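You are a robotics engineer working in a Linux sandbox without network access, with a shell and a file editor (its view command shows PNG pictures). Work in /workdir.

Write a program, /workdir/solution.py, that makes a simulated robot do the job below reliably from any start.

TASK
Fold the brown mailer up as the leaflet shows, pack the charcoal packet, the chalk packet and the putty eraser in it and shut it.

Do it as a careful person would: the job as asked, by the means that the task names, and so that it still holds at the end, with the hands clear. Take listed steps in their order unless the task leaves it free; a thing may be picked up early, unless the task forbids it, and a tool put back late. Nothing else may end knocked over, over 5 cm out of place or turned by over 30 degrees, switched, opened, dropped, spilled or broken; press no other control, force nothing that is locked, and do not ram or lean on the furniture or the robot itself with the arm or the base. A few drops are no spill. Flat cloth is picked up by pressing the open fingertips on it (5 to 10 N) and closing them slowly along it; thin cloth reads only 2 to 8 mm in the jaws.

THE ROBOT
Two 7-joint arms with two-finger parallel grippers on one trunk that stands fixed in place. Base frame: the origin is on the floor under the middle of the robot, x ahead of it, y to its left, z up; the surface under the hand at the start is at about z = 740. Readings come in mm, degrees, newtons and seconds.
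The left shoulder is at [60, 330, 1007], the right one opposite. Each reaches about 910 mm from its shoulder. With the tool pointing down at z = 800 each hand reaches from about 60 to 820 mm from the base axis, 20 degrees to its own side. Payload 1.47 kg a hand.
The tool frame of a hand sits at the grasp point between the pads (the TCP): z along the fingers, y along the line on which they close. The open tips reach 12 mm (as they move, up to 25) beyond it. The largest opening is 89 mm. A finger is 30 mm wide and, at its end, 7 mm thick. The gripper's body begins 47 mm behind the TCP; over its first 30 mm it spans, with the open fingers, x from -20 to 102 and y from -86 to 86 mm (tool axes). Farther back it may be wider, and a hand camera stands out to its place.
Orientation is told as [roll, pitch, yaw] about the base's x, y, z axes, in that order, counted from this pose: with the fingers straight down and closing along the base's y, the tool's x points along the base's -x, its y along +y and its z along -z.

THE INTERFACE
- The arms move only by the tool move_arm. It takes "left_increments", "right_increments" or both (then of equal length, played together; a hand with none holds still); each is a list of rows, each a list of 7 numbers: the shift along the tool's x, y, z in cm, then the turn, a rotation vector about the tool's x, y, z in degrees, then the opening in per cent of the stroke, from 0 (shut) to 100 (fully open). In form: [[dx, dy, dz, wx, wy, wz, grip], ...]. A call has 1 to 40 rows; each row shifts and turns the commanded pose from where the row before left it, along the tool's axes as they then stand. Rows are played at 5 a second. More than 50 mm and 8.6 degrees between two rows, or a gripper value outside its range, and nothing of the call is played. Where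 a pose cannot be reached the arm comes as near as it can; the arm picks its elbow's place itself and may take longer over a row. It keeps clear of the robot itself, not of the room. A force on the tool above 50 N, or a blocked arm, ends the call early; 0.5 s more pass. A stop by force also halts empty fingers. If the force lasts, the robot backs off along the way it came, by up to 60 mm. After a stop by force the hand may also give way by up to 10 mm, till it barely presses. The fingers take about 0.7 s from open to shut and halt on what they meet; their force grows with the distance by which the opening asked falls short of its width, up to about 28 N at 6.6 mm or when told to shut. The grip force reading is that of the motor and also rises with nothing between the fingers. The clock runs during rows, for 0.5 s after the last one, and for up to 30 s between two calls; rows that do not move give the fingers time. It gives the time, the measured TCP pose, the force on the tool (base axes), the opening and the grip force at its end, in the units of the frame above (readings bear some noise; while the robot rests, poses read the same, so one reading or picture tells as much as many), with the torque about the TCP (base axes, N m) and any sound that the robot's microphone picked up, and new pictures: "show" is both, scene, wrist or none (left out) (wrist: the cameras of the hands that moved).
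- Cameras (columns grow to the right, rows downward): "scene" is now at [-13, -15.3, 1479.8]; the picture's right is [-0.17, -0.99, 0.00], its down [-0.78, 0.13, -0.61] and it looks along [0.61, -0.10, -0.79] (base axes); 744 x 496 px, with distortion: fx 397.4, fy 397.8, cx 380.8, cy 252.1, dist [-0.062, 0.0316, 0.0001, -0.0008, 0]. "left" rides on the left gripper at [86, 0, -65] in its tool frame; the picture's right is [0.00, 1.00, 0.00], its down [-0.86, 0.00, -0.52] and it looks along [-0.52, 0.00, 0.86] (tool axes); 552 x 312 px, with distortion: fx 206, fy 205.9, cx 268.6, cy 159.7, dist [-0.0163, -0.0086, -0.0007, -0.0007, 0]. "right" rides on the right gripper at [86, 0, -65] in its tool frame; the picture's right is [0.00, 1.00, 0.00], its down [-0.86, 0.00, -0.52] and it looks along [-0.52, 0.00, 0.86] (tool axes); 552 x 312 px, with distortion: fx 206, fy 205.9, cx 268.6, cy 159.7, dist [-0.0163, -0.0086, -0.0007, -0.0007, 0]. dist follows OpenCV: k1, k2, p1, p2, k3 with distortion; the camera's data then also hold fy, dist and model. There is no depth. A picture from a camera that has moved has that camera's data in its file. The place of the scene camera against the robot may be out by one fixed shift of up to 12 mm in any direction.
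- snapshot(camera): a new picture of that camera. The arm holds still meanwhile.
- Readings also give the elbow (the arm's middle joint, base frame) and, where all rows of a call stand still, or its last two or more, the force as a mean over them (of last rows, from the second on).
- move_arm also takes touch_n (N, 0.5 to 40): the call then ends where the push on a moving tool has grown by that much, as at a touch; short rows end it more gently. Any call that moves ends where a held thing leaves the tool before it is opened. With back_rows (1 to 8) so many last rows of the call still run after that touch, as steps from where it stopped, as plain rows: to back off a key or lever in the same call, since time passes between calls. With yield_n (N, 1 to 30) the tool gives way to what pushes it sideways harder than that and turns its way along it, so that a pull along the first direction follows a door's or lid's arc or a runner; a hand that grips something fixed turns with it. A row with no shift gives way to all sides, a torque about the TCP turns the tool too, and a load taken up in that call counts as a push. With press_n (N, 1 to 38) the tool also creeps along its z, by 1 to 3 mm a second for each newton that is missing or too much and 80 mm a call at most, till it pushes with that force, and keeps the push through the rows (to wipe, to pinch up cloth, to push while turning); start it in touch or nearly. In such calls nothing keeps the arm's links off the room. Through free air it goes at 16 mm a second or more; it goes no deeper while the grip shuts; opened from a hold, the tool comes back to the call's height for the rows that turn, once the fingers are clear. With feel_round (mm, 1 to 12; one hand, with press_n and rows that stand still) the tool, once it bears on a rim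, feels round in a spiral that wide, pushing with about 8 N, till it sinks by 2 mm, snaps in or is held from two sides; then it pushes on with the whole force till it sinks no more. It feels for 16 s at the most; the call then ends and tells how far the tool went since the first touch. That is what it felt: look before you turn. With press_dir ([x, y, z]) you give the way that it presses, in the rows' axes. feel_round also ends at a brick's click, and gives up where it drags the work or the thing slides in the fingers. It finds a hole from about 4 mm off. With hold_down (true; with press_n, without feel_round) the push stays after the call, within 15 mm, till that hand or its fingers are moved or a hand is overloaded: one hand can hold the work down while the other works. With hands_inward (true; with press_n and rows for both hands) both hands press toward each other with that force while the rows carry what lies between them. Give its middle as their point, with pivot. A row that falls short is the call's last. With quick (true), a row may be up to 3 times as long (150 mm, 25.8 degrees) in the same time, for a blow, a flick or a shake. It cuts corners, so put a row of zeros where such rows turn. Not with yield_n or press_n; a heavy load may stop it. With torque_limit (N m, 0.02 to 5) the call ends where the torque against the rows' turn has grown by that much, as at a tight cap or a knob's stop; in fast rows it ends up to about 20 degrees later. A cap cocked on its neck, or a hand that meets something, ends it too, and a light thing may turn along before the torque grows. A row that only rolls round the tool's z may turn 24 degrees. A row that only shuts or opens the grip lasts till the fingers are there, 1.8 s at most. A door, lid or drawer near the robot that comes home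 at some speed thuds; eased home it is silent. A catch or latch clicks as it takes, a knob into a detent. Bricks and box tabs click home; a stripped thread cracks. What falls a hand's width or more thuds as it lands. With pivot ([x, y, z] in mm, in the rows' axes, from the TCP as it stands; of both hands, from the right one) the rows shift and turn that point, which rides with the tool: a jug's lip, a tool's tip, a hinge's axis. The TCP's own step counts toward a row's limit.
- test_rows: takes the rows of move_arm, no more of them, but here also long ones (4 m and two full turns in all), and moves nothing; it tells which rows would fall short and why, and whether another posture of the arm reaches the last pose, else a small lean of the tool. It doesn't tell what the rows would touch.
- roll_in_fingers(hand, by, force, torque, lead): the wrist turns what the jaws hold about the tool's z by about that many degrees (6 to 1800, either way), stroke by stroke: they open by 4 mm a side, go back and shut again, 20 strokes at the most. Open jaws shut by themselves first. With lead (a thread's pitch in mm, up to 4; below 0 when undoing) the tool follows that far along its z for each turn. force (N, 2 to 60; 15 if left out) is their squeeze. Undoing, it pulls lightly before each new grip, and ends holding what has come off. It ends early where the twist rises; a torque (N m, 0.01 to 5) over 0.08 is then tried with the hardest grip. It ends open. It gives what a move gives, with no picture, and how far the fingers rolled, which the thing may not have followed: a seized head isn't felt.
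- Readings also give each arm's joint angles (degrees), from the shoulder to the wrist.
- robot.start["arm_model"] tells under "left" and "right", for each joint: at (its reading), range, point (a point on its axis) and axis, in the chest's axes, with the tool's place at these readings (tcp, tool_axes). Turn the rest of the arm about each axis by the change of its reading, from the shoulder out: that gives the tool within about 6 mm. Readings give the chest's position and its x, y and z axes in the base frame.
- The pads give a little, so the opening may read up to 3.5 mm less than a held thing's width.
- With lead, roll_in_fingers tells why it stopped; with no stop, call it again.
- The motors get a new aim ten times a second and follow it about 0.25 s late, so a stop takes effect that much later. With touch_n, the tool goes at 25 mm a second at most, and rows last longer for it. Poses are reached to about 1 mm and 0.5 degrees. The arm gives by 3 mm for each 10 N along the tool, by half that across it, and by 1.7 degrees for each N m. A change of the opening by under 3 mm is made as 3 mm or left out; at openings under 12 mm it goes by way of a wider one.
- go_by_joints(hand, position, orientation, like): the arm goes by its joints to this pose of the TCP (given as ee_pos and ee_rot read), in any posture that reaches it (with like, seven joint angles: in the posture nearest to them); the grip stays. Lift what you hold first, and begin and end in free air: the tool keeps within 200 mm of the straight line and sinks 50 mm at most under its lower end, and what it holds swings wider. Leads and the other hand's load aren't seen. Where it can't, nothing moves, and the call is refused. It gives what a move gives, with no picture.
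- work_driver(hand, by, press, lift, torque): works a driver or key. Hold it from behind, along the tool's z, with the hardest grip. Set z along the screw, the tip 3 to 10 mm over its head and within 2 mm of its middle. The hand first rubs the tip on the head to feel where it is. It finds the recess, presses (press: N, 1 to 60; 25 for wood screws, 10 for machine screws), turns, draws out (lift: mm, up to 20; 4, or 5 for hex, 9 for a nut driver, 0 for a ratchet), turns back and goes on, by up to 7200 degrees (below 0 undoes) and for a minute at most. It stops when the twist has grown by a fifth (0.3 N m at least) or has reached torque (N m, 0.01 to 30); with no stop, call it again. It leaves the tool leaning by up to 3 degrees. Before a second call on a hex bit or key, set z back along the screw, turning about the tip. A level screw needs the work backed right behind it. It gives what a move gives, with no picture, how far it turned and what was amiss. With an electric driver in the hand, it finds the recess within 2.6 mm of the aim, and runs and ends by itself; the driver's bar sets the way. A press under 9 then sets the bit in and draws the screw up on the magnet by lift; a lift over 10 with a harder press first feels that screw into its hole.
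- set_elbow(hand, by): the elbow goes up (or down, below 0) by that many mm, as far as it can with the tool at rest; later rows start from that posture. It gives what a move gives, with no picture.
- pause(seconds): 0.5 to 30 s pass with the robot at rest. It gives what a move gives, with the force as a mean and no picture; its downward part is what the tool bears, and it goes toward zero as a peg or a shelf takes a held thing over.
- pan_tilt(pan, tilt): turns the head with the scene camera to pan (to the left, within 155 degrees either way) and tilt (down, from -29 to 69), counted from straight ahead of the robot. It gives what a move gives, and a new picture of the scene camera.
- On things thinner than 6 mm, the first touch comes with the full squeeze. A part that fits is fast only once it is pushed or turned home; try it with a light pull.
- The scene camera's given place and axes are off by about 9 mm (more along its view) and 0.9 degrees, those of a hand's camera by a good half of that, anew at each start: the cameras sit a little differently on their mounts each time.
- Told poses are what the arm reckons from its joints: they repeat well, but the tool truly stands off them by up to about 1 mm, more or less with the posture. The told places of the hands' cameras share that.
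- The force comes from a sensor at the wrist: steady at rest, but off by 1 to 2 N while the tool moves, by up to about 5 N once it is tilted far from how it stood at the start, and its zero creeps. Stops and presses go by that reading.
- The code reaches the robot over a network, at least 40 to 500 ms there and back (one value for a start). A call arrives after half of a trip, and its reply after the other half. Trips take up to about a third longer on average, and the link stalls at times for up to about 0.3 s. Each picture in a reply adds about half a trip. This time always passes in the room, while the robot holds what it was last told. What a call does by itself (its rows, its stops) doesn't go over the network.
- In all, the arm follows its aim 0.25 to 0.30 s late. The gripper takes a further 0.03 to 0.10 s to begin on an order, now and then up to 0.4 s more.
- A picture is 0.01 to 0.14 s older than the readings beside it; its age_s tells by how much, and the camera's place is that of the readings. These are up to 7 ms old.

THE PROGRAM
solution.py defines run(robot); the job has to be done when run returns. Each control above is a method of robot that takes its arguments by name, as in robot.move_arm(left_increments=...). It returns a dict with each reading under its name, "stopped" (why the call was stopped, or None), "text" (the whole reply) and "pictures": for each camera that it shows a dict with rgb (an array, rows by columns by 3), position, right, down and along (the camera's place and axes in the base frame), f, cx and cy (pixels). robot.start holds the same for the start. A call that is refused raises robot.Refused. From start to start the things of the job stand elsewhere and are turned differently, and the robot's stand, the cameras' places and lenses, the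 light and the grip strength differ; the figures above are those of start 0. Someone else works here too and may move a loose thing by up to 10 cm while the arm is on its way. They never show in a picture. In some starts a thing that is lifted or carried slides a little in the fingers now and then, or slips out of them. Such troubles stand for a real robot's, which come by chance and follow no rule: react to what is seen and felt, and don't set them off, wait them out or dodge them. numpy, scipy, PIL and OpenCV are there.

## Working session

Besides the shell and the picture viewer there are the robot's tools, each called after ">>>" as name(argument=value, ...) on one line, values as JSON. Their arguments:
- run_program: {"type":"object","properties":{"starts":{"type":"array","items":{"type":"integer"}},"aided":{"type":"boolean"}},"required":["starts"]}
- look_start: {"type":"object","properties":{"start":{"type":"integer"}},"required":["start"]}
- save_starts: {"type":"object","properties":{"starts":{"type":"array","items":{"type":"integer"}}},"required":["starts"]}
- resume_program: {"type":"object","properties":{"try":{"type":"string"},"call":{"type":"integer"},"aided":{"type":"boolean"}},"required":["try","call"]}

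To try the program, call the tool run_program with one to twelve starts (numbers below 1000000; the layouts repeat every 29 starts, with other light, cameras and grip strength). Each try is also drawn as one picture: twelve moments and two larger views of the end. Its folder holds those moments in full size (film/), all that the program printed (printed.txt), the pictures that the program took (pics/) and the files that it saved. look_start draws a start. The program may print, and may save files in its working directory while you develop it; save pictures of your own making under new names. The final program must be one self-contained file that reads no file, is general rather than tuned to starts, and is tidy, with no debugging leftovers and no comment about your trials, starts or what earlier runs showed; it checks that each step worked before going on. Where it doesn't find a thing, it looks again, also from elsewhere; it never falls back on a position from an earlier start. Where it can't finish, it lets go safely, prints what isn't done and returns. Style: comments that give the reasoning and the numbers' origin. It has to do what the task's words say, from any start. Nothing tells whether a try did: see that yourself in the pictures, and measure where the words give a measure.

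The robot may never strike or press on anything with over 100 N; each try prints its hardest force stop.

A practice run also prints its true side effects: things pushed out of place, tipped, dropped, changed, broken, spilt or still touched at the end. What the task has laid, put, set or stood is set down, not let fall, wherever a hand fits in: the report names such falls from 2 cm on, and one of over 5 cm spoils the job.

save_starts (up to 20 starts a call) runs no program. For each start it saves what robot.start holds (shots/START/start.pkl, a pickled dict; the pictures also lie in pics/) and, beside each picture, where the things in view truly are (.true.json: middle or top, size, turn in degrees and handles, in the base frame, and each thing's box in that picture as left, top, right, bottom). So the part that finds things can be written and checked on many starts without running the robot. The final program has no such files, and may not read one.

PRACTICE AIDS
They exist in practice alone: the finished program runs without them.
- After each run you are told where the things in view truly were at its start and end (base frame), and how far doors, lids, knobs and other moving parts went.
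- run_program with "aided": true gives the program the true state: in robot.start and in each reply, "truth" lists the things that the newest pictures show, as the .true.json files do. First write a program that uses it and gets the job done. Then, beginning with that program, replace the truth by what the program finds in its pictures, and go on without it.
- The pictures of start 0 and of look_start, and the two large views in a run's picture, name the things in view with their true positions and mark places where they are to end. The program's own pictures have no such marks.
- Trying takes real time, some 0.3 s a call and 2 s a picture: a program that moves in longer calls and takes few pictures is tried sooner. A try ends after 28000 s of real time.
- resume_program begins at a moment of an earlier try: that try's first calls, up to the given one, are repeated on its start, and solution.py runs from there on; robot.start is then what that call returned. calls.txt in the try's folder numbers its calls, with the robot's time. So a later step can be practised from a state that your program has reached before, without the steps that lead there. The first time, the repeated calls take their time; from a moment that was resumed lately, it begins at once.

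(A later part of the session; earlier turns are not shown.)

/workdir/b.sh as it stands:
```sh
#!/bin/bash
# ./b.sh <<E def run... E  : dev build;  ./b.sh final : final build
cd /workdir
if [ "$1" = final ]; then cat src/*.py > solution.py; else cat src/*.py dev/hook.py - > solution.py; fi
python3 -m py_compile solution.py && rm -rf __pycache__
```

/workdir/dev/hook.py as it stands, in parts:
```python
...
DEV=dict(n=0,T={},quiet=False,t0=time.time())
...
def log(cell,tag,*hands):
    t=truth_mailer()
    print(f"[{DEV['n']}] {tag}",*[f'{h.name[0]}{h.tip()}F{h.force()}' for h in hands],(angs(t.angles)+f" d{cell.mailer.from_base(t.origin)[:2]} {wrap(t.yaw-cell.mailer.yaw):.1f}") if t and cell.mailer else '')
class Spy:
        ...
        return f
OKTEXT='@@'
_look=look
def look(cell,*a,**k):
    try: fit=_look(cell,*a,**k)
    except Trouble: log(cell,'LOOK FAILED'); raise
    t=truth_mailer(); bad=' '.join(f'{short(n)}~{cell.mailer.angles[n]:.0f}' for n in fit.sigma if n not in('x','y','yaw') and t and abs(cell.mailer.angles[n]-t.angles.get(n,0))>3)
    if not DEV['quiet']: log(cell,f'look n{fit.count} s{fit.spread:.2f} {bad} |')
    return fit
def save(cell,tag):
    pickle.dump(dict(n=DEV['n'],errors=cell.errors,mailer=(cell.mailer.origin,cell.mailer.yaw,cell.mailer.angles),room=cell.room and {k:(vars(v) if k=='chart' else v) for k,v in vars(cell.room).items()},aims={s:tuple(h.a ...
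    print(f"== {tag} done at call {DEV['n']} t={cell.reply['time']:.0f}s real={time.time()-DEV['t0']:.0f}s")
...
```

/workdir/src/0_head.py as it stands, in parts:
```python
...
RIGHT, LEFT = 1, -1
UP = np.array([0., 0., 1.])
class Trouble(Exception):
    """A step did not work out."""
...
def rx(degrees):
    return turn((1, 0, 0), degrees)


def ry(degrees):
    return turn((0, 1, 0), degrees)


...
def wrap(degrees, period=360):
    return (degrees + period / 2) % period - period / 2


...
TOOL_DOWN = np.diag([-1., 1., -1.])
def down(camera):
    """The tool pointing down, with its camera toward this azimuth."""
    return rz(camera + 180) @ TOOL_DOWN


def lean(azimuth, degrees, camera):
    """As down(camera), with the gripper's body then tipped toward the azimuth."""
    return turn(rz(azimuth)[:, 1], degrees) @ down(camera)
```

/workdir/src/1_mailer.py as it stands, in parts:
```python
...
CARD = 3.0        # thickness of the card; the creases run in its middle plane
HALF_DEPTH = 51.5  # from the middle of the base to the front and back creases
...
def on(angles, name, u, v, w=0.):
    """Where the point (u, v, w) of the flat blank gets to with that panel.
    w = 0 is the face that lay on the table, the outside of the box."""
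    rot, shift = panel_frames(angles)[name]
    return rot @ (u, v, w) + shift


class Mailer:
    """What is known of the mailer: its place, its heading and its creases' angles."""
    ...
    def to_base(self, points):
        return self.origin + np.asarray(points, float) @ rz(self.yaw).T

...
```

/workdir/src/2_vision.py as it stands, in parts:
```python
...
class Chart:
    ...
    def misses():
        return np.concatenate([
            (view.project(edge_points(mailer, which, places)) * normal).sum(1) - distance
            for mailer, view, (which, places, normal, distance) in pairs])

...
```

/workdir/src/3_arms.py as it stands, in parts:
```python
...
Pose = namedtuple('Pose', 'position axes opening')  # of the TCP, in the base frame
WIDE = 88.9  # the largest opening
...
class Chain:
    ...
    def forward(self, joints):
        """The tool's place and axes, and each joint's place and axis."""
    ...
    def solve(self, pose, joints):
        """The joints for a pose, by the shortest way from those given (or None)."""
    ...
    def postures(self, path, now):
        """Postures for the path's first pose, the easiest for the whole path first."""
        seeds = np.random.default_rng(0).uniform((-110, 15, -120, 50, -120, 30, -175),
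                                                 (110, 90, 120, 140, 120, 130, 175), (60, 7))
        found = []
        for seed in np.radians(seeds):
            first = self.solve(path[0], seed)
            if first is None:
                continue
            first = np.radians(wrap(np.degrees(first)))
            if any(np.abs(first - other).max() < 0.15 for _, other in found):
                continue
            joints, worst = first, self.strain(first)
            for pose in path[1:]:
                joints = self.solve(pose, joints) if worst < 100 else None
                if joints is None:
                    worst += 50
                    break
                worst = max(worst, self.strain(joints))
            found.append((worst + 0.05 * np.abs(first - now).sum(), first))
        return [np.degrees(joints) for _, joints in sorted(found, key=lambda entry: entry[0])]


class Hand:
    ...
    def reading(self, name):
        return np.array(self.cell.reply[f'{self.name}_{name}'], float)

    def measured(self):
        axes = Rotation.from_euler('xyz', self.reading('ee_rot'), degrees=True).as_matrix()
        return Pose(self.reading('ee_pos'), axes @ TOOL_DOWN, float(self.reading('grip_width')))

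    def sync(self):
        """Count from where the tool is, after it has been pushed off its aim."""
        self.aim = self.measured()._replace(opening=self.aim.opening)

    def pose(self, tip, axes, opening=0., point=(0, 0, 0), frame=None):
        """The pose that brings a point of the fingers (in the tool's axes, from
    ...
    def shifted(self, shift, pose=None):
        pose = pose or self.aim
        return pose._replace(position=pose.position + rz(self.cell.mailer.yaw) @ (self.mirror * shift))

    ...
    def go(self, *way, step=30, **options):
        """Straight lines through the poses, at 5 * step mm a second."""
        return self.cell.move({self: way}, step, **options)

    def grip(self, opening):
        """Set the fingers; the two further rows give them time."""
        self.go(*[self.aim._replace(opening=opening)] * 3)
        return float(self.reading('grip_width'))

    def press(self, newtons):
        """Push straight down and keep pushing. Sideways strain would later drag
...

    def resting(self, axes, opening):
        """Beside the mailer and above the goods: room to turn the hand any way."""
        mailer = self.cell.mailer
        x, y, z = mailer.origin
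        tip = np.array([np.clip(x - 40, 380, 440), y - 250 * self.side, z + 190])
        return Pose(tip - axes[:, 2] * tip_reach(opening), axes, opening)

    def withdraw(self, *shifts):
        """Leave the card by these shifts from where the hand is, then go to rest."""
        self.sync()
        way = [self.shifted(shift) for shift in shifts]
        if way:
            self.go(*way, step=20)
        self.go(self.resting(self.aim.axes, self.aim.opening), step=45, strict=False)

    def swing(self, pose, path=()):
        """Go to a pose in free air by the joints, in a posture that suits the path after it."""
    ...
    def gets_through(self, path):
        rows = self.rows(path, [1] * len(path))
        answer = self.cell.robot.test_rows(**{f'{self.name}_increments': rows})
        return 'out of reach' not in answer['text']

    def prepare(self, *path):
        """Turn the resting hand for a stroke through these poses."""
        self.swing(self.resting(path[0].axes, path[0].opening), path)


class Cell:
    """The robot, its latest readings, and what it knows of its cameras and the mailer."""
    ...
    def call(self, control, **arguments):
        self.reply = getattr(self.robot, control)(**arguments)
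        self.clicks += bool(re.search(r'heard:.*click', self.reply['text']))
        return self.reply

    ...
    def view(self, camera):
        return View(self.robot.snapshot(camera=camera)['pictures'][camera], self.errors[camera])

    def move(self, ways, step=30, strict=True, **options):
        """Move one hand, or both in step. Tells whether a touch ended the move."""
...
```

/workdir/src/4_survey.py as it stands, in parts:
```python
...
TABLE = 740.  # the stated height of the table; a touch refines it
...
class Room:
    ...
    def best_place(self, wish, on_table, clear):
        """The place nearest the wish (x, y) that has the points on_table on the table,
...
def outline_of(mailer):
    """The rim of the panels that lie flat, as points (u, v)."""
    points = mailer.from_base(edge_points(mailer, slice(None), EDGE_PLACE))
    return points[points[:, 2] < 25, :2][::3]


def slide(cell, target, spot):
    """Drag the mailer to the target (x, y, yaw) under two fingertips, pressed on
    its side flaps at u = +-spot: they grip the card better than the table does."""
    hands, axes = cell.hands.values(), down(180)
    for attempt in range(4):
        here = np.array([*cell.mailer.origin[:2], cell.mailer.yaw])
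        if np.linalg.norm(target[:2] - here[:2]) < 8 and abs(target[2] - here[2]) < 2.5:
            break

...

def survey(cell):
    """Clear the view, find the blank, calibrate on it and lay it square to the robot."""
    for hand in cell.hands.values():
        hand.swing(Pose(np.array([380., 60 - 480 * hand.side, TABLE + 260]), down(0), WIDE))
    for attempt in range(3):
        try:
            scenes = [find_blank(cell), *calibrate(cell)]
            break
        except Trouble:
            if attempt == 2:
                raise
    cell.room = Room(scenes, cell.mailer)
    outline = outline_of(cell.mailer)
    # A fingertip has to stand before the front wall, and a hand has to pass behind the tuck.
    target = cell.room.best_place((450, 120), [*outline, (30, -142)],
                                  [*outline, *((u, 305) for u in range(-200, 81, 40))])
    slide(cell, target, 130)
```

```bash
cd /workdir && python3 - <<'E'
p='src/4_survey.py'; s=open(p).read()
a=s.index('def slide('); b=s.index('def survey(')
s=s[:a]+'''def slide(cell, target, spot, creases=None):
    """Drag the mailer to the target (x, y, yaw) under two fingertips, pressed on
    its side flaps at u = +-spot: they grip the card better than the table does."""
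    hands = cell.hands.values()

    def here():
        return np.array([*cell.mailer.origin[:2], cell.mailer.yaw])

    def over(hand, w, place=None):
        x, y, yaw = here() if place is None else place
        return hand.pose((spot, 0, w), down(180), frame=Mailer((x, y, cell.mailer.origin[2]), yaw))

    def arrived():
        return np.linalg.norm((here() - target) * (1, 1, 3)) < 10

    if arrived():
        return
    for hand in hands:
        hand.prepare(over(hand, 110), over(hand, CARD), over(hand, CARD, target), over(hand, 110, target))
    cell.move({hand: [over(hand, 110), over(hand, 50)] for hand in hands})
    look(cell, creases)
    for attempt in range(4):
        route = cell.room.route(here(), target, outline_of(cell.mailer))
        cell.move({hand: [over(hand, 50), over(hand, CARD + 1)] for hand in hands}, 10)
        cell.move({hand: [hand.aim] * 6 for hand in hands}, press_n=8)
        cell.move({hand: [over(hand, hand.tip()[2], place) for place in route] for hand in hands},
                  8, press_n=8)
        cell.mailer.origin[:2], cell.mailer.yaw = target[:2], target[2]
        cell.move({hand: [over(hand, 50)] for hand in hands}, 10)
        look(cell, creases)
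        for hand in hands:
            hand.sync()
        if arrived():
            break
    for hand in hands:
        hand.withdraw((0, 0, 60))


'''+s[b:]
open(p,'w').write(s)
p='src/3_arms.py'; s=open(p).read()
s=s.replace("return 'out of reach' not in answer['text']","return 'every row is in reach' in answer['text']")
s=s.replace('''    def resting(self''','''    def release(self):
        """End a push. Under 30 N the aim lies up to 20 mm below the tool, hence the long way up."""
        self.go(self.shifted((0, 0, 35)), step=10)
        self.sync()

    def resting(self''')
open(p,'w').write(s)
p='dev/hook.py'; s=open(p).read()
s=s.replace("OKTEXT='@@'","OKTEXT='every row is in reach'")
open(p,'w').write(s)
E
cat > src/5_fold.py <<'E'
# ---------------------------------------------------------- folding the box up
#
# A crease springs back to about 0.6 of the angle it was bent to, and a little
# less far if it is held there. So each is bent well past square, and held.

WALLS = {'front': 8, 'back': 8}  # how unsure the two long walls are once they stand


def holding(hand, spot, axes, opening=0.):
    """The poses over, near and on a spot (u, v) at which the hand holds the card down."""
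    corner = abs(axes[2, 0]) * 12 + abs(axes[2, 1]) * (opening / 2 + 5)  # how far it hangs below the tip
    return [hand.pose((*spot, CARD + corner + height), axes, opening) for height in (110, 25, 1)]


def hold(hand, poses, newtons):
    hand.go(*poses)
    hand.press(newtons)


def raise_front_edge(cell, worker, holder, back_hold):
    """Nothing gets under card that lies flat. So one pad is pushed against the front
    wall's edge and lifts it by friction, until the crease keeps a gap of 14 mm or more."""
    def pad(v, w):
        return worker.pose((30, v, w), rx(4) @ down(0), WIDE, (0, WIDE / 2, 0))

    # Bent by 11 mm, finger and arm push with about 10 N.
    for push in (11, 13, 9, 15, 11):
        worker.go(pad(-135, 120), pad(-135, 50))
        holder.go(back_hold()[0])
        look(cell, {'front': 8})
        if cell.mailer.angles['front'] > 11:
            break
        worker.go(pad(-133, 6), pad(-132, 3), step=10)
        worker.go(pad(-132, -4), step=1.5, touch_n=2)
        floor = min(worker.tip()[2] - 3.6, 2)  # the tips' middle is 3.1 mm above the pad's corner
        hold(holder, back_hold()[1:], 32)
        radius = 72.8 - push
        arc = [pad(-HALF_DEPTH - (radius - 0.08 * a) * np.cos(np.radians(a)),
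                   floor + (radius - 0.08 * a) * np.sin(np.radians(a)) + 0.08 * a) for a in range(0, 51, 5)]
        worker.go(pad(-130, floor), *arc, step=4)
        worker.sync()
        worker.go(worker.shifted((0, -45, 0)))
        worker.sync()
        cell.mailer.angles['front'] = 15
        look(cell, {'front': 15})
        if cell.mailer.angles['front'] > 11:
            return
        holder.release()
    else:
        raise Trouble('the front wall does not come off the table')
    hold(holder, back_hold()[1:], 32)


def fold_front_wall(cell):
    worker, holder = cell.hands[RIGHT], cell.hands[LEFT]

    def back_hold():
        return holding(holder, (-26, 80), lean(15, 40, 180))

    def base_hold():
        return holding(holder, (-10, 34), lean(20, 45, 180))

    def finger(tip, tilt=30):
        return worker.pose(tip, rx(tilt) @ down(0), 0, (0, -6, 0))

    def under():
        return [finger((30, -135, 30)), finger((30, -130, 8)), finger((30, -108, 8))]

    def rocked(angle):
        hinge = np.array([0, HALF_DEPTH, CARD / 2])
        return finger(hinge + rx(-angle) @ (on({'front': 35}, 'front', 30, -106.5) - hinge), 30 - angle / 3)

    def folded(angle):
        return finger(on({'front': angle}, 'front', 30, -106.5), np.interp(angle, (20, 130), (30, 8)))

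    holder.prepare(*back_hold(), *base_hold())
    worker.prepare(worker.pose((30, -90, 120), rx(4) @ down(0), WIDE), worker.pose((30, -90, 5), rx(4) @ down(0)),
                   *under(), rocked(45), folded(30), folded(132))
    raise_front_edge(cell, worker, holder, back_hold)
    worker.go(worker.pose((30, -90, 110), rx(15) @ down(0), WIDE), finger((30, -135, 110)), step=15)
    # With the back wall held, lifting the front wall rocks the base up. That bends the
    # back crease, so that the tuck later stands off the table and a finger gets under it.
    for most in (45, 60, 75):
        worker.go(*under(), step=15)
        worker.go(*map(rocked, range(0, most + 1, 5)), *map(rocked, range(most - 5, 4, -5)),
                  finger((30, -140, 30)), step=10)
        holder.release()
        holder.go(base_hold()[0])
        hold(holder, base_hold()[1:], 25)
        cell.mailer.angles.update(front=22, back=17)
        look(cell, {'front': 10, 'back': 10})
        if cell.mailer.angles['back'] > 11:
            break
        holder.release()
        hold(holder, back_hold(), 32)
    else:
        raise Trouble('the back crease does not take a bend')
    # Past 132 degrees the ears would jam on the side flaps.
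    worker.go(*under()[1:], *map(folded, range(32, 137, 8)), step=8)
    cell.wait(25)
    worker.go(*map(folded, range(128, 50, -12)), step=12)
    worker.go(worker.shifted((0, -15, 60)), worker.shifted((100, 0, 140)))
    cell.mailer.angles['front'] = 78
    look(cell, WALLS)
    holder.release()
    holder.withdraw((80, 0, 100))
    worker.withdraw()
    if cell.mailer.angles['front'] < 62:
        raise Trouble('the front wall does not stay up')


def fold_back_wall(cell):
    """A finger goes under the tuck from the left and swings it over, with the lid and the back wall."""
    worker, holder = cell.hands[LEFT], cell.hands[RIGHT]
    axes = lean(0, 55, 180)

    def flap_hold():
        return holding(holder, (190, 0), lean(0, 20, 0), WIDE)

    def under():
        return [worker.pose(tip, axes) for tip in ((150, 255, 130), (110, 255, 16), (62, 255, 16))]

    def folded(angle):
        return worker.pose(on({'back': angle}, 'tuck', 55, 248, -8), axes)

    holder.prepare(*flap_hold())
    worker.prepare(*under(), *map(folded, (50, 90, 140)))
    hold(holder, flap_hold(), 20)
    look(cell, WALLS)
    worker.go(*under(), step=20)
    worker.go(*map(folded, range(15, 141, 5)), step=20)
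    cell.wait(25)
    worker.go(*map(folded, range(130, 55, -10)), step=25)
    worker.withdraw((120, 0, 0))
    cell.mailer.angles['back'] = 78
    look(cell, WALLS)
    holder.release()
    holder.withdraw((0, 0, 60))
    if cell.mailer.angles['back'] < 62:
        raise Trouble('the back wall does not stay up')


def make_room(cell):
    """With the lid off the table, the mailer can go where both arms reach best."""
    outline = outline_of(cell.mailer)
    target = cell.room.best_place((440, 120), outline, [*outline, *((u, 210) for u in range(-200, 201, 40))])
    slide(cell, target, 200, WALLS)


def fold_ears(cell, side):
    """The shut fingers come from outside the wall and sweep each ear round to 140 degrees.
    Their places are u and the distance in from the wall. The back ear goes first,
    since its stroke would push a folded front ear out again."""
    hand = cell.hands[side]
    for wall, height, axes, way_in, sweep, way_out in (
            ('back', 27, rx(20) @ ry(45) @ down(-60), [(200, 0, 120), (185, -32, 20), (128, -30, 0)],
             [(126, -10), (122, 12), (108, 30), (85, 36), (68, 32)],
             [(85, 36, 0), (110, 32, 0), (165, 32, 20), (200, 32, 100)]),
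            ('front', 45, ry(10) @ down(0), [(150, -30, 100), (130, -25, 0)],
             [(128, -8), (126, 15), (115, 30), (95, 36), (72, 29)],
             [(90, 34, 0), (115, 34, 0), (150, 34, 30), (170, 34, 100)])):

        def at(u, inward, lift=0):
            v = (HALF_DEPTH + height) * (1 if wall == 'back' else -1)
            return hand.pose(on(cell.mailer.angles, wall, u, v, CARD / 2 + inward) + UP * lift, axes)

        hand.prepare(*(at(*place) for place in way_in + sweep))
        hand.go(at(*way_in[0]))
        look(cell, WALLS)
        hand.go(*(at(*place) for place in way_in))
        hand.go(*(at(*place) for place in sweep), step=10)
        cell.wait(8)
        hand.go(*(at(*place) for place in way_out), step=12)
        hand.withdraw()
        cell.mailer.angles[wall + ' ear', side] = 82


def pinch_ears(cell, hand):
    """Take both folded ears of one side between the pads and push them down. That
    draws the long walls upright and holds the box. Gives the pose that keeps
    the walls just short of square, where the inner side wall can pass between them."""
    def at(u, w, opening):
        return hand.pose((u, 2, w), rx(10) @ down(-90), opening)

    hand.prepare(at(110, 150, 36), at(95, 26, 36), at(90, 5, 0))
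    hand.go(at(110, 150, 36))
    look(cell, WALLS)
    hand.go(at(96, 100, 36), at(96, 26, 36), step=15)
    hand.go(at(90, 26, 12), at(90, 26, 0), at(90, 26, 0), at(90, 12, 0), step=3)
    hand.press(35)
    # The ears have now landed on the base, with the walls at 92 degrees; 1 mm is 1 degree.
    cell.wait(5)
    return hand.shifted((0, 0, 6), hand.measured()._replace(opening=0.))


def settle_at(hand, pose):
    """Bring a loaded hand to a height: the arm gives, so its aim is corrected by what it misses."""
    for _ in range(3):
        miss = pose.position[2] - hand.measured().position[2]
        if abs(miss) < 0.7:
            break
        hand.go(hand.shifted((0, 0, 1.5 * miss)), step=3)


def fold_side_wall(cell, side, held):
    """Stand the outer wall up and roll the inner one over the ears, until its tab clicks
    into the base. The other hand has hold of the box, at the pose held."""
    hand, holder = cell.hands[side], cell.hands[-side]

    def flap(outer, top, inner, along):
        return on({('outer', 1): outer, ('top', 1): top, ('inner', 1): inner}, ('inner', 1), 173 + along, 2)

    def finger(tip):
        return hand.pose(tip, rx(15) @ ry(45) @ down(-90), 0, (0, 6, 0))

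    def rolled(angle, along, tilt, outside):
        """One pad on the inner wall, which has turned by this angle; the other at u = outside."""
        top = min(angle - 10, 90)  # the narrow top has to fold first, or the tab lands beside its slot
        tip = flap(90, top, angle - top, along)
        opening = max(0, (outside - tip[0]) / np.cos(np.radians(tilt)))
        return hand.pose(tip, rx(15) @ ry(tilt) @ down(-90), opening, (0, opening / 2, 0))

    def astride(w, opening, shift=0.):
        """The outer pad on the outer wall, whose face is at u = 94.7; the folded wall is 9.2 thick."""
        return hand.pose((94.7 + shift - max(opening, 9.2) / 2, 2, w), rx(15) @ down(-90), opening)

    def raising():
        return [finger(flap(outer, 4, 4, along)) for outer, along in ((40, 52), (60, 50), (80, 33), (90, 25))]

    def rolling():
        return [rolled(*place) for place in (
            (6, 25, 45, 126), (30, 25, 45, 113), (50, 25, 45, 103), (65, 26, 42, 97), (80, 28, 38, 96),
            (100, 33, 28, 96), (120, 40, 18, 96), (135, 46, 10, 96), (150, 50, 3, 96), (160, 54, 0, 96))]

    hand.prepare(finger((280, 0, 100)), finger((222, 0, 48)), *raising(), *rolling()[::3], astride(12, 10))
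    # The holder lifts the whole box, so that a finger can get under the flap.
    holder.go(holder.shifted((0, 0, 70)), step=10)
    hand.go(finger((280, 0, 100)), finger((275, 0, 48)), finger((222, 0, 48)), step=15)
    holder.go(holder.shifted((0, 0, -70)), step=8)
    settle_at(holder, held)
    cell.mailer.angles.update({('outer', side): 17, ('top', side): 9, ('inner', side): 8})
    look(cell, {**WALLS, ('outer', side): 5, ('inner', side): 5})
    hand.go(*raising(), step=10)
    settle_at(holder, held)
    hand.go(*rolling(), step=4)
    # Squeezed, the tab scrapes along the base up to its slot; eased, it drops in.
    # The palm then presses the top of the wall flat, and the tab catches.
    for shift in (0, 1, -1, 2):
        clicks = cell.clicks
        hand.go(*(astride(23, opening, shift) for opening in (20, 12, 0, 0)), step=2)
        hand.go(*[astride(23, 9.5, shift)] * 4, astride(10, 9.5, shift), astride(10, 9.5, shift), step=2)
        hand.go(astride(23, 9.5, shift), astride(23, 24, shift), step=3)
        if cell.clicks > clicks:
            break
    else:
        raise Trouble(f'the {hand.name} side wall does not lock')
    cell.mailer.angles.update({('outer', side): 90, ('top', side): 85, ('inner', side): 95,
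                               ('front ear', side): 90, ('back ear', side): 90, 'front': 90, 'back': 89})


def fold_ends(cell):
    """All four ears, then both side walls. One hand always holds the box for the other."""
    right, left = cell.hands[RIGHT], cell.hands[LEFT]
    poses = holding(right, (30, 0), lean(0, 35, 180))
    right.prepare(*poses)
    right.go(right.shifted((60, 0, 20), poses[0]))
    look(cell, WALLS)
    hold(right, holding(right, (30, 0), lean(0, 35, 180)), 30)
    fold_ears(cell, LEFT)
    right.release()
    right.withdraw((40, 0, 60), (120, 0, 150))
    held = pinch_ears(cell, left)
    cell.mailer.angles.update(front=92, back=90)
    fold_ears(cell, RIGHT)
    fold_side_wall(cell, RIGHT, held)
    right.go(right.pose((90, 2, 23), rx(15) @ down(-90), 24), step=3)
    right.grip(0)
    left.grip(24)
    left.withdraw((0, 0, 90), (80, 0, 120))
    fold_side_wall(cell, LEFT, right.measured())
    left.withdraw((0, 0, 90), (120, 0, 140))


E
cat >> dev/hook.py <<'E'
def traced(name,*sides):
    f=globals()[name]
    def g(cell,*a,**k):
        r=f(cell,*a,**k); cell.view('scene'); DEV['n']+=0; log(cell,name,*cell.hands.values()); return r
    globals()[name]=g
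def steps(cell,*names):
    try:
        for n in names: globals()[n](cell); save(cell,n)
    except Trouble as e:
        cell.view('scene'); log(cell,f'TROUBLE {e} @ '+' < '.join(f'{f.name}:{f.lineno}' for f in traceback.extract_tb(e.__traceback__)[:0:-1]),*cell.hands.values())
_wait=Cell.wait
def wait(cell,s):
    _wait(cell,s)
    if not DEV['quiet']: cell.view('scene'); log(cell,'held',*cell.hands.values())
Cell.wait=wait
E
./b.sh <<'E'
def run(robot):
    cell=Cell(Spy(robot)); traced('fold_side_wall')
    steps(cell,'survey','fold_front_wall','fold_back_wall','make_room','fold_ends')
E
```

```text
(no output)
```

>>> run_program(starts=[7], aided=true)

```text
start 7: the program ran to its end; ended at 136 s after 67 calls; force stops 0; side effects: none; picture: runs/066_start7/film.png
truly, at the start (base frame, mm): brown mailer middle [299.0, 194.0, 741.0], turned -82.0 degrees; charcoal packet middle [462.0, -105.0, 757.0], turned 15.0 degrees; brown mailer inside top [303.0, 195.0, 743.0], turned -82.0 degrees; chalk packet middle [480.0, -189.0, 757.0], turned 12.0 degrees; putty eraser middle [497.0, -269.0, 757.0], turned 9.0 degrees; brown mailer lid middle [472.0, 219.0, 741.0], turned to -0.0 degrees (shut 90.0, open 0.0); brown mailer left lid wing middle [455.0, 326.0, 741.0], turned to 0.0 degrees (shut 90.0, open 0.0); goods board middle [479.0, -185.0, 750.0], turned 12.0 degrees; brown mailer tuck flap middle [554.0, 231.0, 741.0], turned to -0.0 degrees (shut 90.0, open 0.0); brown mailer back wall middle [386.0, 207.0, 741.0], turned to -0.0 degrees (shut 90.0, open 0.0); brown mailer left back ear middle [369.0, 318.0, 741.0], turned to 0.0 degrees (shut 90.0, open 0.0); brown mailer right lid wing middle [486.0, 111.0, 741.0],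 turned to 0.0 degrees (shut 90.0, open 0.0); brown mailer right back ear middle [401.0, 95.0, 741.0], turned to 0.0 degrees (shut 90.0, open 0.0); brown mailer left outer wall middle [281.0, 323.0, 741.0], turned to -0.0 degrees (shut 90.0, open 0.0); brown mailer left wall top middle [275.0, 362.0, 741.0], turned to 0.0 degrees (shut 90.0, open 0.0); mailer leaflet middle [759.0, 194.0, 873.0], turned -88.0 degrees
truly, at the end (base frame, mm): brown mailer middle [331.0, 192.0, 742.0], turned -89.0 degrees; charcoal packet middle [462.0, -105.0, 757.0], turned 15.0 degrees; brown mailer inside top [335.0, 192.0, 743.0], turned -89.0 degrees; chalk packet middle [480.0, -189.0, 757.0], turned 12.0 degrees; putty eraser middle [497.0, -269.0, 757.0], turned 9.0 degrees; brown mailer right inner wall middle [334.0, -17.0, 742.0], turned to -0.0 degrees (shut 90.0, open 0.0); brown mailer right wall top middle [333.0, 22.0, 742.0], turned to 0.1 degrees (shut 90.0, open 0.0); brown mailer left inner wall middle [328.0, 401.0, 742.0], turned to 0.0 degrees (shut 90.0, open 0.0); brown mailer left wall top middle [329.0, 362.0, 742.0], turned to 0.3 degrees (shut 90.0, open 0.0); brown mailer right outer wall middle [333.0, 62.0, 742.0], turned to -0.0 degrees (shut 90.0, open 0.0); brown mailer right back ear middle [419.0, 80.0, 742.0], turned to 0.0 degrees (shut 90.0, open 0.0); brown mailer left outer wall middle [329.0, 322.0, 742.0], turned to 0.0 degrees (shut 90.0, open 0.0); goods board middle [479.0, -185.0, 750.0], turned 12.0 degrees; brown mailer left back ear middle [416.0, 306.0, 742.0], turned to 0.0 degrees (shut 90.0, open 0.0); brown mailer right front ear middle [246.0, 78.0, 742.0], turned to 0.0 degrees (shut 90.0, open 0.0); brown mailer right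 lid wing middle [506.0, 85.0, 742.0], turned to 0.0 degrees (shut 90.0, open 0.0)
truly, parts that move: brown mailer lid turns from 90 (shut) to 0 (open) degrees: -0 at the start, -0 to -0 on the way, 0 at the end; brown mailer left lid wing turns from 90 (shut) to 0 (open) degrees: 0 at the start, 0 to 0 on the way, 0 at the end; brown mailer tuck flap turns from 90 (shut) to 0 (open) degrees: -0 at the start, -0 to -0 on the way, -0 at the end; brown mailer back wall turns from 90 (shut) to 0 (open) degrees: -0 at the start, -0 to -0 on the way, -0 at the end; brown mailer left back ear turns from 90 (shut) to 0 (open) degrees: 0 at the start, 0 to 0 on the way, 0 at the end; brown mailer right lid wing turns from 90 (shut) to 0 (open) degrees: 0 at the start, 0 to 0 on the way, 0 at the end; brown mailer right back ear turns from 90 (shut) to 0 (open) degrees: 0 at the start, 0 to 0 on the way, 0 at the end; brown mailer left outer wall turns from 90 (shut) to 0 (open) degrees: -0 at the start, -0 to -0 on the way, 0 at the end
   >25 test left hand would fall short: row 2 (row 2: the arm would meet the robot's body; short by 48.0 mm and 0.0 degrees; another posture of the arm reaches the last pose)
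   >27 test left hand would fall short: row 2 (row 2: the arm would meet the robot's body; short by 45.0 mm and 0.0 degrees; another posture of the arm reaches the last pose)
   >29 test left hand would fall short: row 2 (row 2: the arm would meet the robot's body; short by 46.0 mm and 0.0 degrees; another posture of the arm reaches the last pose)
[35] look n225 s0.21  |  d[-0.6 -1. ] -0.3
[42] look n193 s0.25  |  d[-0.6 -1.2] -0.3
[49] look n194 s0.19  |  d[-0.6 -1.1] -0.2
== survey done at call 53 t=100s real=125s
   >58 test right hand would fall short: row 3, 4, 5 (row 3: the arm would meet the robot's body; short by 20.0 mm and 8.0 degrees; another posture of the arm reaches the last pose)
   >60 test right hand would fall short: row 3, 4, 5 (row 3: the arm would meet the robot's body; short by 16.0 mm and 7.0 degrees; another posture of the arm reaches the last pose)
   >62 test right hand would fall short: row 4, 5 (row 4: the arm would meet the robot's body; short by 13.0 mm and 0.0 degrees; another posture of the arm reaches the last pose)
   >64 test right hand would fall short: row 3, 4, 5 (row 3: the arm would meet the robot's body; short by 16.0 mm and 7.0 degrees; another posture of the arm reaches the last pose)
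   >66 test right hand would fall short: row 3, 4, 5, 6, 7 (row 3: the arm would meet the other arm; short by 30.0 mm and 12.0 degrees; another posture of the arm reaches the last pose)
[67] TROUBLE the right arm finds no posture for its next stroke @ swing:582 < prepare:591 < fold_front_wall:905 r[251.   45.  189.9]F[-0.2  0.4 -0.1] l[249.5  51.5 189.9]F[ 0.1  0.8 -0.2]  d[-0.8 -0.9] -0.2
```

View /workdir/runs/066_start7/film.png

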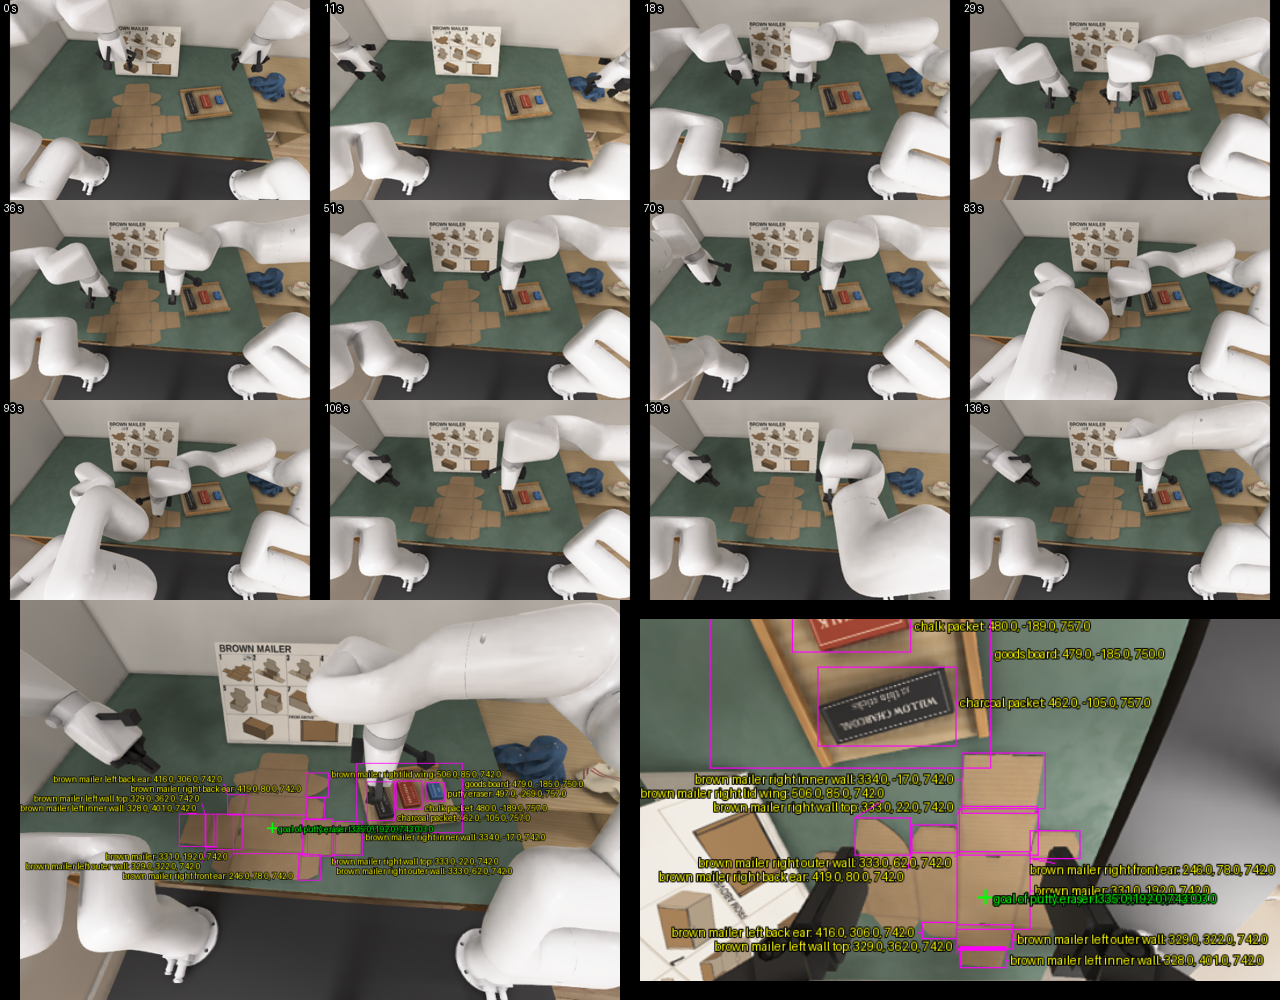

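```bash
cd /workdir && ./b.sh <<'E'
def swv(ch,q):
    _,_,P,_=ch.forward(np.radians(q)); l=P[4]-P[0]; l/=np.linalg.norm(l); e=P[3]-P[0]; up=UP-l*l[2]
    return np.degrees(np.arctan2(e@np.cross(l,up)*ch.side,e@up)),P
def run(robot):
    cell=Cell(robot); cell.mailer=Mailer((331,192,740),-90); R,L=cell.hands[1],cell.hands[-1]
    def park(h): h.swing(Pose(np.array([380., 60 - 480 * h.side, TABLE + 260]), down(0), WIDE))
    park(R); park(L)
    def probe(h,tip,axes,sw,tag):
        p=h.pose(np.add(tip,(0,150,60)),axes,0); end=h.pose(np.add(tip,(0,-100,0)),axes,0)
        S=[]
        for seed in np.radians(np.random.default_rng(1).uniform((-170,-40,-170,20,-120,30,-175),(170,100,170,140,120,130,175),(150,7))):
            q=h.chain.solve(p,seed)
            if q is None: continue
            q=wrap(np.degrees(q))
            if q[1]>0 and q[5]>0 and q[3]>0 and np.abs(q).max()<170: S.append((abs(swv(h.chain,q)[0]-sw),q))
        q=min(S,key=lambda x:x[0])[1]
        try: cell.call('go_by_joints',hand=h.name,position=p.position.tolist(),orientation=Rotation.from_matrix(p.axes@TOOL_DOWN).as_euler('xyz',degrees=True).tolist(),like=q.tolist())
        except robot.Refused as e: print(tag,sw,'refused',str(e)[:90]); return
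        h.sync(); s0=swv(h.chain,h.reading('joint angles'))[0]
        h.go(h.pose(np.add(tip,(0,150,0)),axes,0),end,step=25,strict=False); q=h.reading('joint angles'); s,P=swv(h.chain,q)
        m=re.search(r'\(row \d+: ([^;]*)',cell.reply['text'])
        print(tag,f'sw{s0:.0f}->{s:.0f}',np.round(q).astype(int),'tip',cell.mailer.to_base(h.tip()*h.mirror).round(),'el',P[3].round(),'wr',P[5].round(),m and m[1][-22:])
        h.sync(); h.go(h.shifted((0,120,120)),strict=False)
    L.grip(0); R.grip(0)
    for sw in(0,25,45,70): probe(L,(131,-50,25),down(180),sw,'L')
    park(L)
    for tilt in(30,15):
        for sw in(10,45,80): probe(R,(30,-135,25),rx(tilt)@down(0),sw,f'R{tilt}')
    probe(R,(130,-135,25),rx(30)@down(0),45,'R30 y60')
    probe(R,(30,-135,25),rx(15)@ry(30)@down(0),45,'R15/30')
    probe(R,(30,-135,25),rx(30)@ry(30)@down(0),45,'R30/30')
E
```

```text
(no output)
```

>>> run_program(starts=[7])

```text
start 7: the program ran to its end; ended at 134 s after 45 calls; force stops 0; side effects: none; picture: runs/067_start7/film.png
truly, at the start (base frame, mm): brown mailer middle [299.0, 194.0, 741.0], turned -82.0 degrees; charcoal packet middle [462.0, -105.0, 757.0], turned 15.0 degrees; brown mailer inside top [303.0, 195.0, 743.0], turned -82.0 degrees; chalk packet middle [480.0, -189.0, 757.0], turned 12.0 degrees; putty eraser middle [497.0, -269.0, 757.0], turned 9.0 degrees; brown mailer lid middle [472.0, 219.0, 741.0], turned to -0.0 degrees (shut 90.0, open 0.0); brown mailer left lid wing middle [455.0, 326.0, 741.0], turned to 0.0 degrees (shut 90.0, open 0.0); goods board middle [479.0, -185.0, 750.0], turned 12.0 degrees; brown mailer tuck flap middle [554.0, 231.0, 741.0], turned to -0.0 degrees (shut 90.0, open 0.0); brown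 mailer back wall middle [386.0, 207.0, 741.0], turned to -0.0 degrees (shut 90.0, open 0.0); brown mailer left back ear middle [369.0, 318.0, 741.0], turned to 0.0 degrees (shut 90.0, open 0.0); brown mailer right lid wing middle [486.0, 111.0, 741.0], turned to 0.0 degrees (shut 90.0, open 0.0); brown mailer right back ear middle [401.0, 95.0, 741.0], turned to 0.0 degrees (shut 90.0, open 0.0); brown mailer left outer wall middle [281.0, 323.0, 741.0], turned to -0.0 degrees (shut 90.0, open 0.0); brown mailer left wall top middle [275.0, 362.0, 741.0], turned to 0.0 degrees (shut 90.0, open 0.0); mailer leaflet middle [759.0, 194.0, 873.0], turned -88.0 degrees
truly, at the end (base frame, mm): brown mailer middle [299.0, 194.0, 741.0], turned -82.0 degrees; charcoal packet middle [451.0, -133.0, 757.0], turned 15.0 degrees; brown mailer inside top [303.0, 195.0, 743.0], turned -82.0 degrees; chalk packet middle [480.0, -189.0, 757.0], turned 12.0 degrees; putty eraser middle [497.0, -269.0, 757.0], turned 9.0 degrees; brown mailer front wall middle [212.0, 182.0, 741.0], turned to -0.0 degrees (shut 90.0, open 0.0); brown mailer right front ear middle [229.0, 70.0, 741.0], turned to -0.0 degrees (shut 90.0, open 0.0); brown mailer right outer wall middle [317.0, 65.0, 741.0], turned to -0.0 degrees (shut 90.0, open 0.0); brown mailer left front ear middle [197.0, 293.0, 741.0], turned to -0.0 degrees (shut 90.0, open 0.0); brown mailer right wall top middle [323.0, 26.0, 741.0], turned to 0.0 degrees (shut 90.0, open 0.0); brown mailer left outer wall middle [281.0, 323.0, 741.0], turned to -0.0 degrees (shut 90.0, open 0.0); brown mailer back wall middle [386.0, 207.0, 741.0], turned to -0.0 degrees (shut 90.0, open 0.0); brown mailer right back ear middle [401.0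, 95.0, 741.0], turned to 0.0 degrees (shut 90.0, open 0.0); brown mailer right inner wall middle [329.0, -13.0, 741.0], turned to 0.0 degrees (shut 90.0, open 0.0); brown mailer left wall top middle [275.0, 362.0, 741.0], turned to 0.0 degrees (shut 90.0, open 0.0); brown mailer left back ear middle [369.0, 318.0, 741.0], turned to 0.0 degrees (shut 90.0, open 0.0)
truly, parts that move: brown mailer lid turns from 90 (shut) to 0 (open) degrees: -0 at the start, -0 to -0 on the way, -0 at the end; brown mailer left lid wing turns from 90 (shut) to 0 (open) degrees: 0 at the start, 0 to 0 on the way, 0 at the end; brown mailer tuck flap turns from 90 (shut) to 0 (open) degrees: -0 at the start, -0 to -0 on the way, -0 at the end; brown mailer back wall turns from 90 (shut) to 0 (open) degrees: -0 at the start, -0 to -0 on the way, -0 at the end; brown mailer left back ear turns from 90 (shut) to 0 (open) degrees: 0 at the start, 0 to 0 on the way, 0 at the end; brown mailer right lid wing turns from 90 (shut) to 0 (open) degrees: 0 at the start, 0 to 0 on the way, 0 at the end; brown mailer right back ear turns from 90 (shut) to 0 (open) degrees: 0 at the start, 0 to 0 on the way, 0 at the end; brown mailer left outer wall turns from 90 (shut) to 0 (open) degrees: -0 at the start, -0 to -0 on the way, -0 at the end
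L sw6->13 [-166   37  158  181  -22   36  -75] tip [263. 322. 765.] el [ -69.  384. 1270.] wr [ 190.  344. 1036.]  meet the robot's body
L sw26->13 [-166   37  159  181  -22   35  -76] tip [264. 324. 764.] el [ -68.  381. 1270.] wr [ 189.  344. 1035.]  meet the robot's body
L sw43->14 [-165   37  158  181  -23   36  -75] tip [264. 323. 764.] el [ -66.  385. 1271.] wr [ 191.  344. 1035.]  meet the robot's body
L sw68->14 [-165   37  157  181  -23   36  -74] tip [265. 323. 765.] el [ -66.  386. 1271.] wr [ 192.  344. 1036.]  meet the robot's body
R30 sw9->15 [  68   29   33  117  -56   59 -133] tip [ 95. 162. 764.] el [ 102. -151. 1242.] wr [   7.  110. 1027.] None
R30 sw45->49 [  40   53   70  115  -79   84 -124] tip [ 96. 162. 765.] el [ 214. -134. 1169.] wr [  15.  120. 1031.] None
R30 sw73->75 [  35   75   85  115  -94  105 -123] tip [ 95. 162. 766.] el [ 264. -125. 1079.] wr [  17.  120. 1033.] None
R15 sw1->-22 [138  31 -48 123  12  37 175] tip [ 98. 163. 765.] el [ -47. -181. 1241.] wr [  20.   87. 1025.] None
R15 sw35->36 [  35   41   63  118  -62   62 -137] tip [ 97. 160. 766.] el [ 206. -172. 1213.] wr [  77.  106. 1042.] None
R15 sw74->73 [  25   73   86  117  -86   91 -129] tip [ 96. 162. 766.] el [ 293. -164. 1089.] wr [  82.  113. 1043.] None
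R30 y60 sw42->43 [  26   44   79  135  -76   79 -117] tip [ 97.  64. 765.] el [ 228. -191. 1210.] wr [  20.   31. 1034.] None
R15/30 sw45->48 [  10   50   77  140 -113   50 -108] tip [ 96. 162. 765.] el [ 279. -237. 1187.] wr [109.   6. 999.] None
R30/30 sw33->40 [  24   43   72  140 -112   62 -103] tip [ 96. 162. 765.] el [ 231. -197. 1211.] wr [ 48.  12. 998.] None
```

```bash
cd /workdir && python3 - <<'E'
p='src/4_survey.py'; s=open(p).read()
s=s.replace('''    hands = cell.hands.values()

    def here''','''    hands = cell.hands.values()
    # Close to the robot, an upright hand would fold its arm too tightly.
    axes = lean(90, np.interp(min(cell.mailer.origin[0], target[0]), (300, 420), (18, 0)), 180)

    def here''')
s=s.replace("return hand.pose((spot, 0, w), down(180), frame=","return hand.pose((spot, 0, w), axes, frame=")
s=s.replace("over(hand, CARD + 1)]","over(hand, CARD + 3)]")
open(p,'w').write(s)
p='src/5_fold.py'; s=open(p).read()
s=s.replace('''worker.prepare(worker.pose((30, -90, 120), rx(4) @ down(0), WIDE), worker.pose((30, -90, 5), rx(4) @ down(0)),
                   *under(), rocked(45), folded(30), folded(132))''','''worker.prepare(finger((30, -90, 120), 4), finger((30, -90, 5), 4), *under(), rocked(45), folded(30), folded(132))''')
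open(p,'w').write(s)
p='src/3_arms.py'; s=open(p).read()
s=s.replace('''        return [np.degrees(joints) for _, joints in sorted(found, key=lambda entry: entry[0])]''','''        found.sort(key=lambda entry: entry[0])
        return [np.degrees(joints) for cost, joints in found if cost < found[0][0] + 12]''')
open(p,'w').write(s)
E
./b.sh <<'E'
def run(robot):
    cell=Cell(Spy(robot)); traced('fold_side_wall')
    steps(cell,'survey','fold_front_wall','fold_back_wall','make_room','fold_ends')
E
```

```text
(no output)
```

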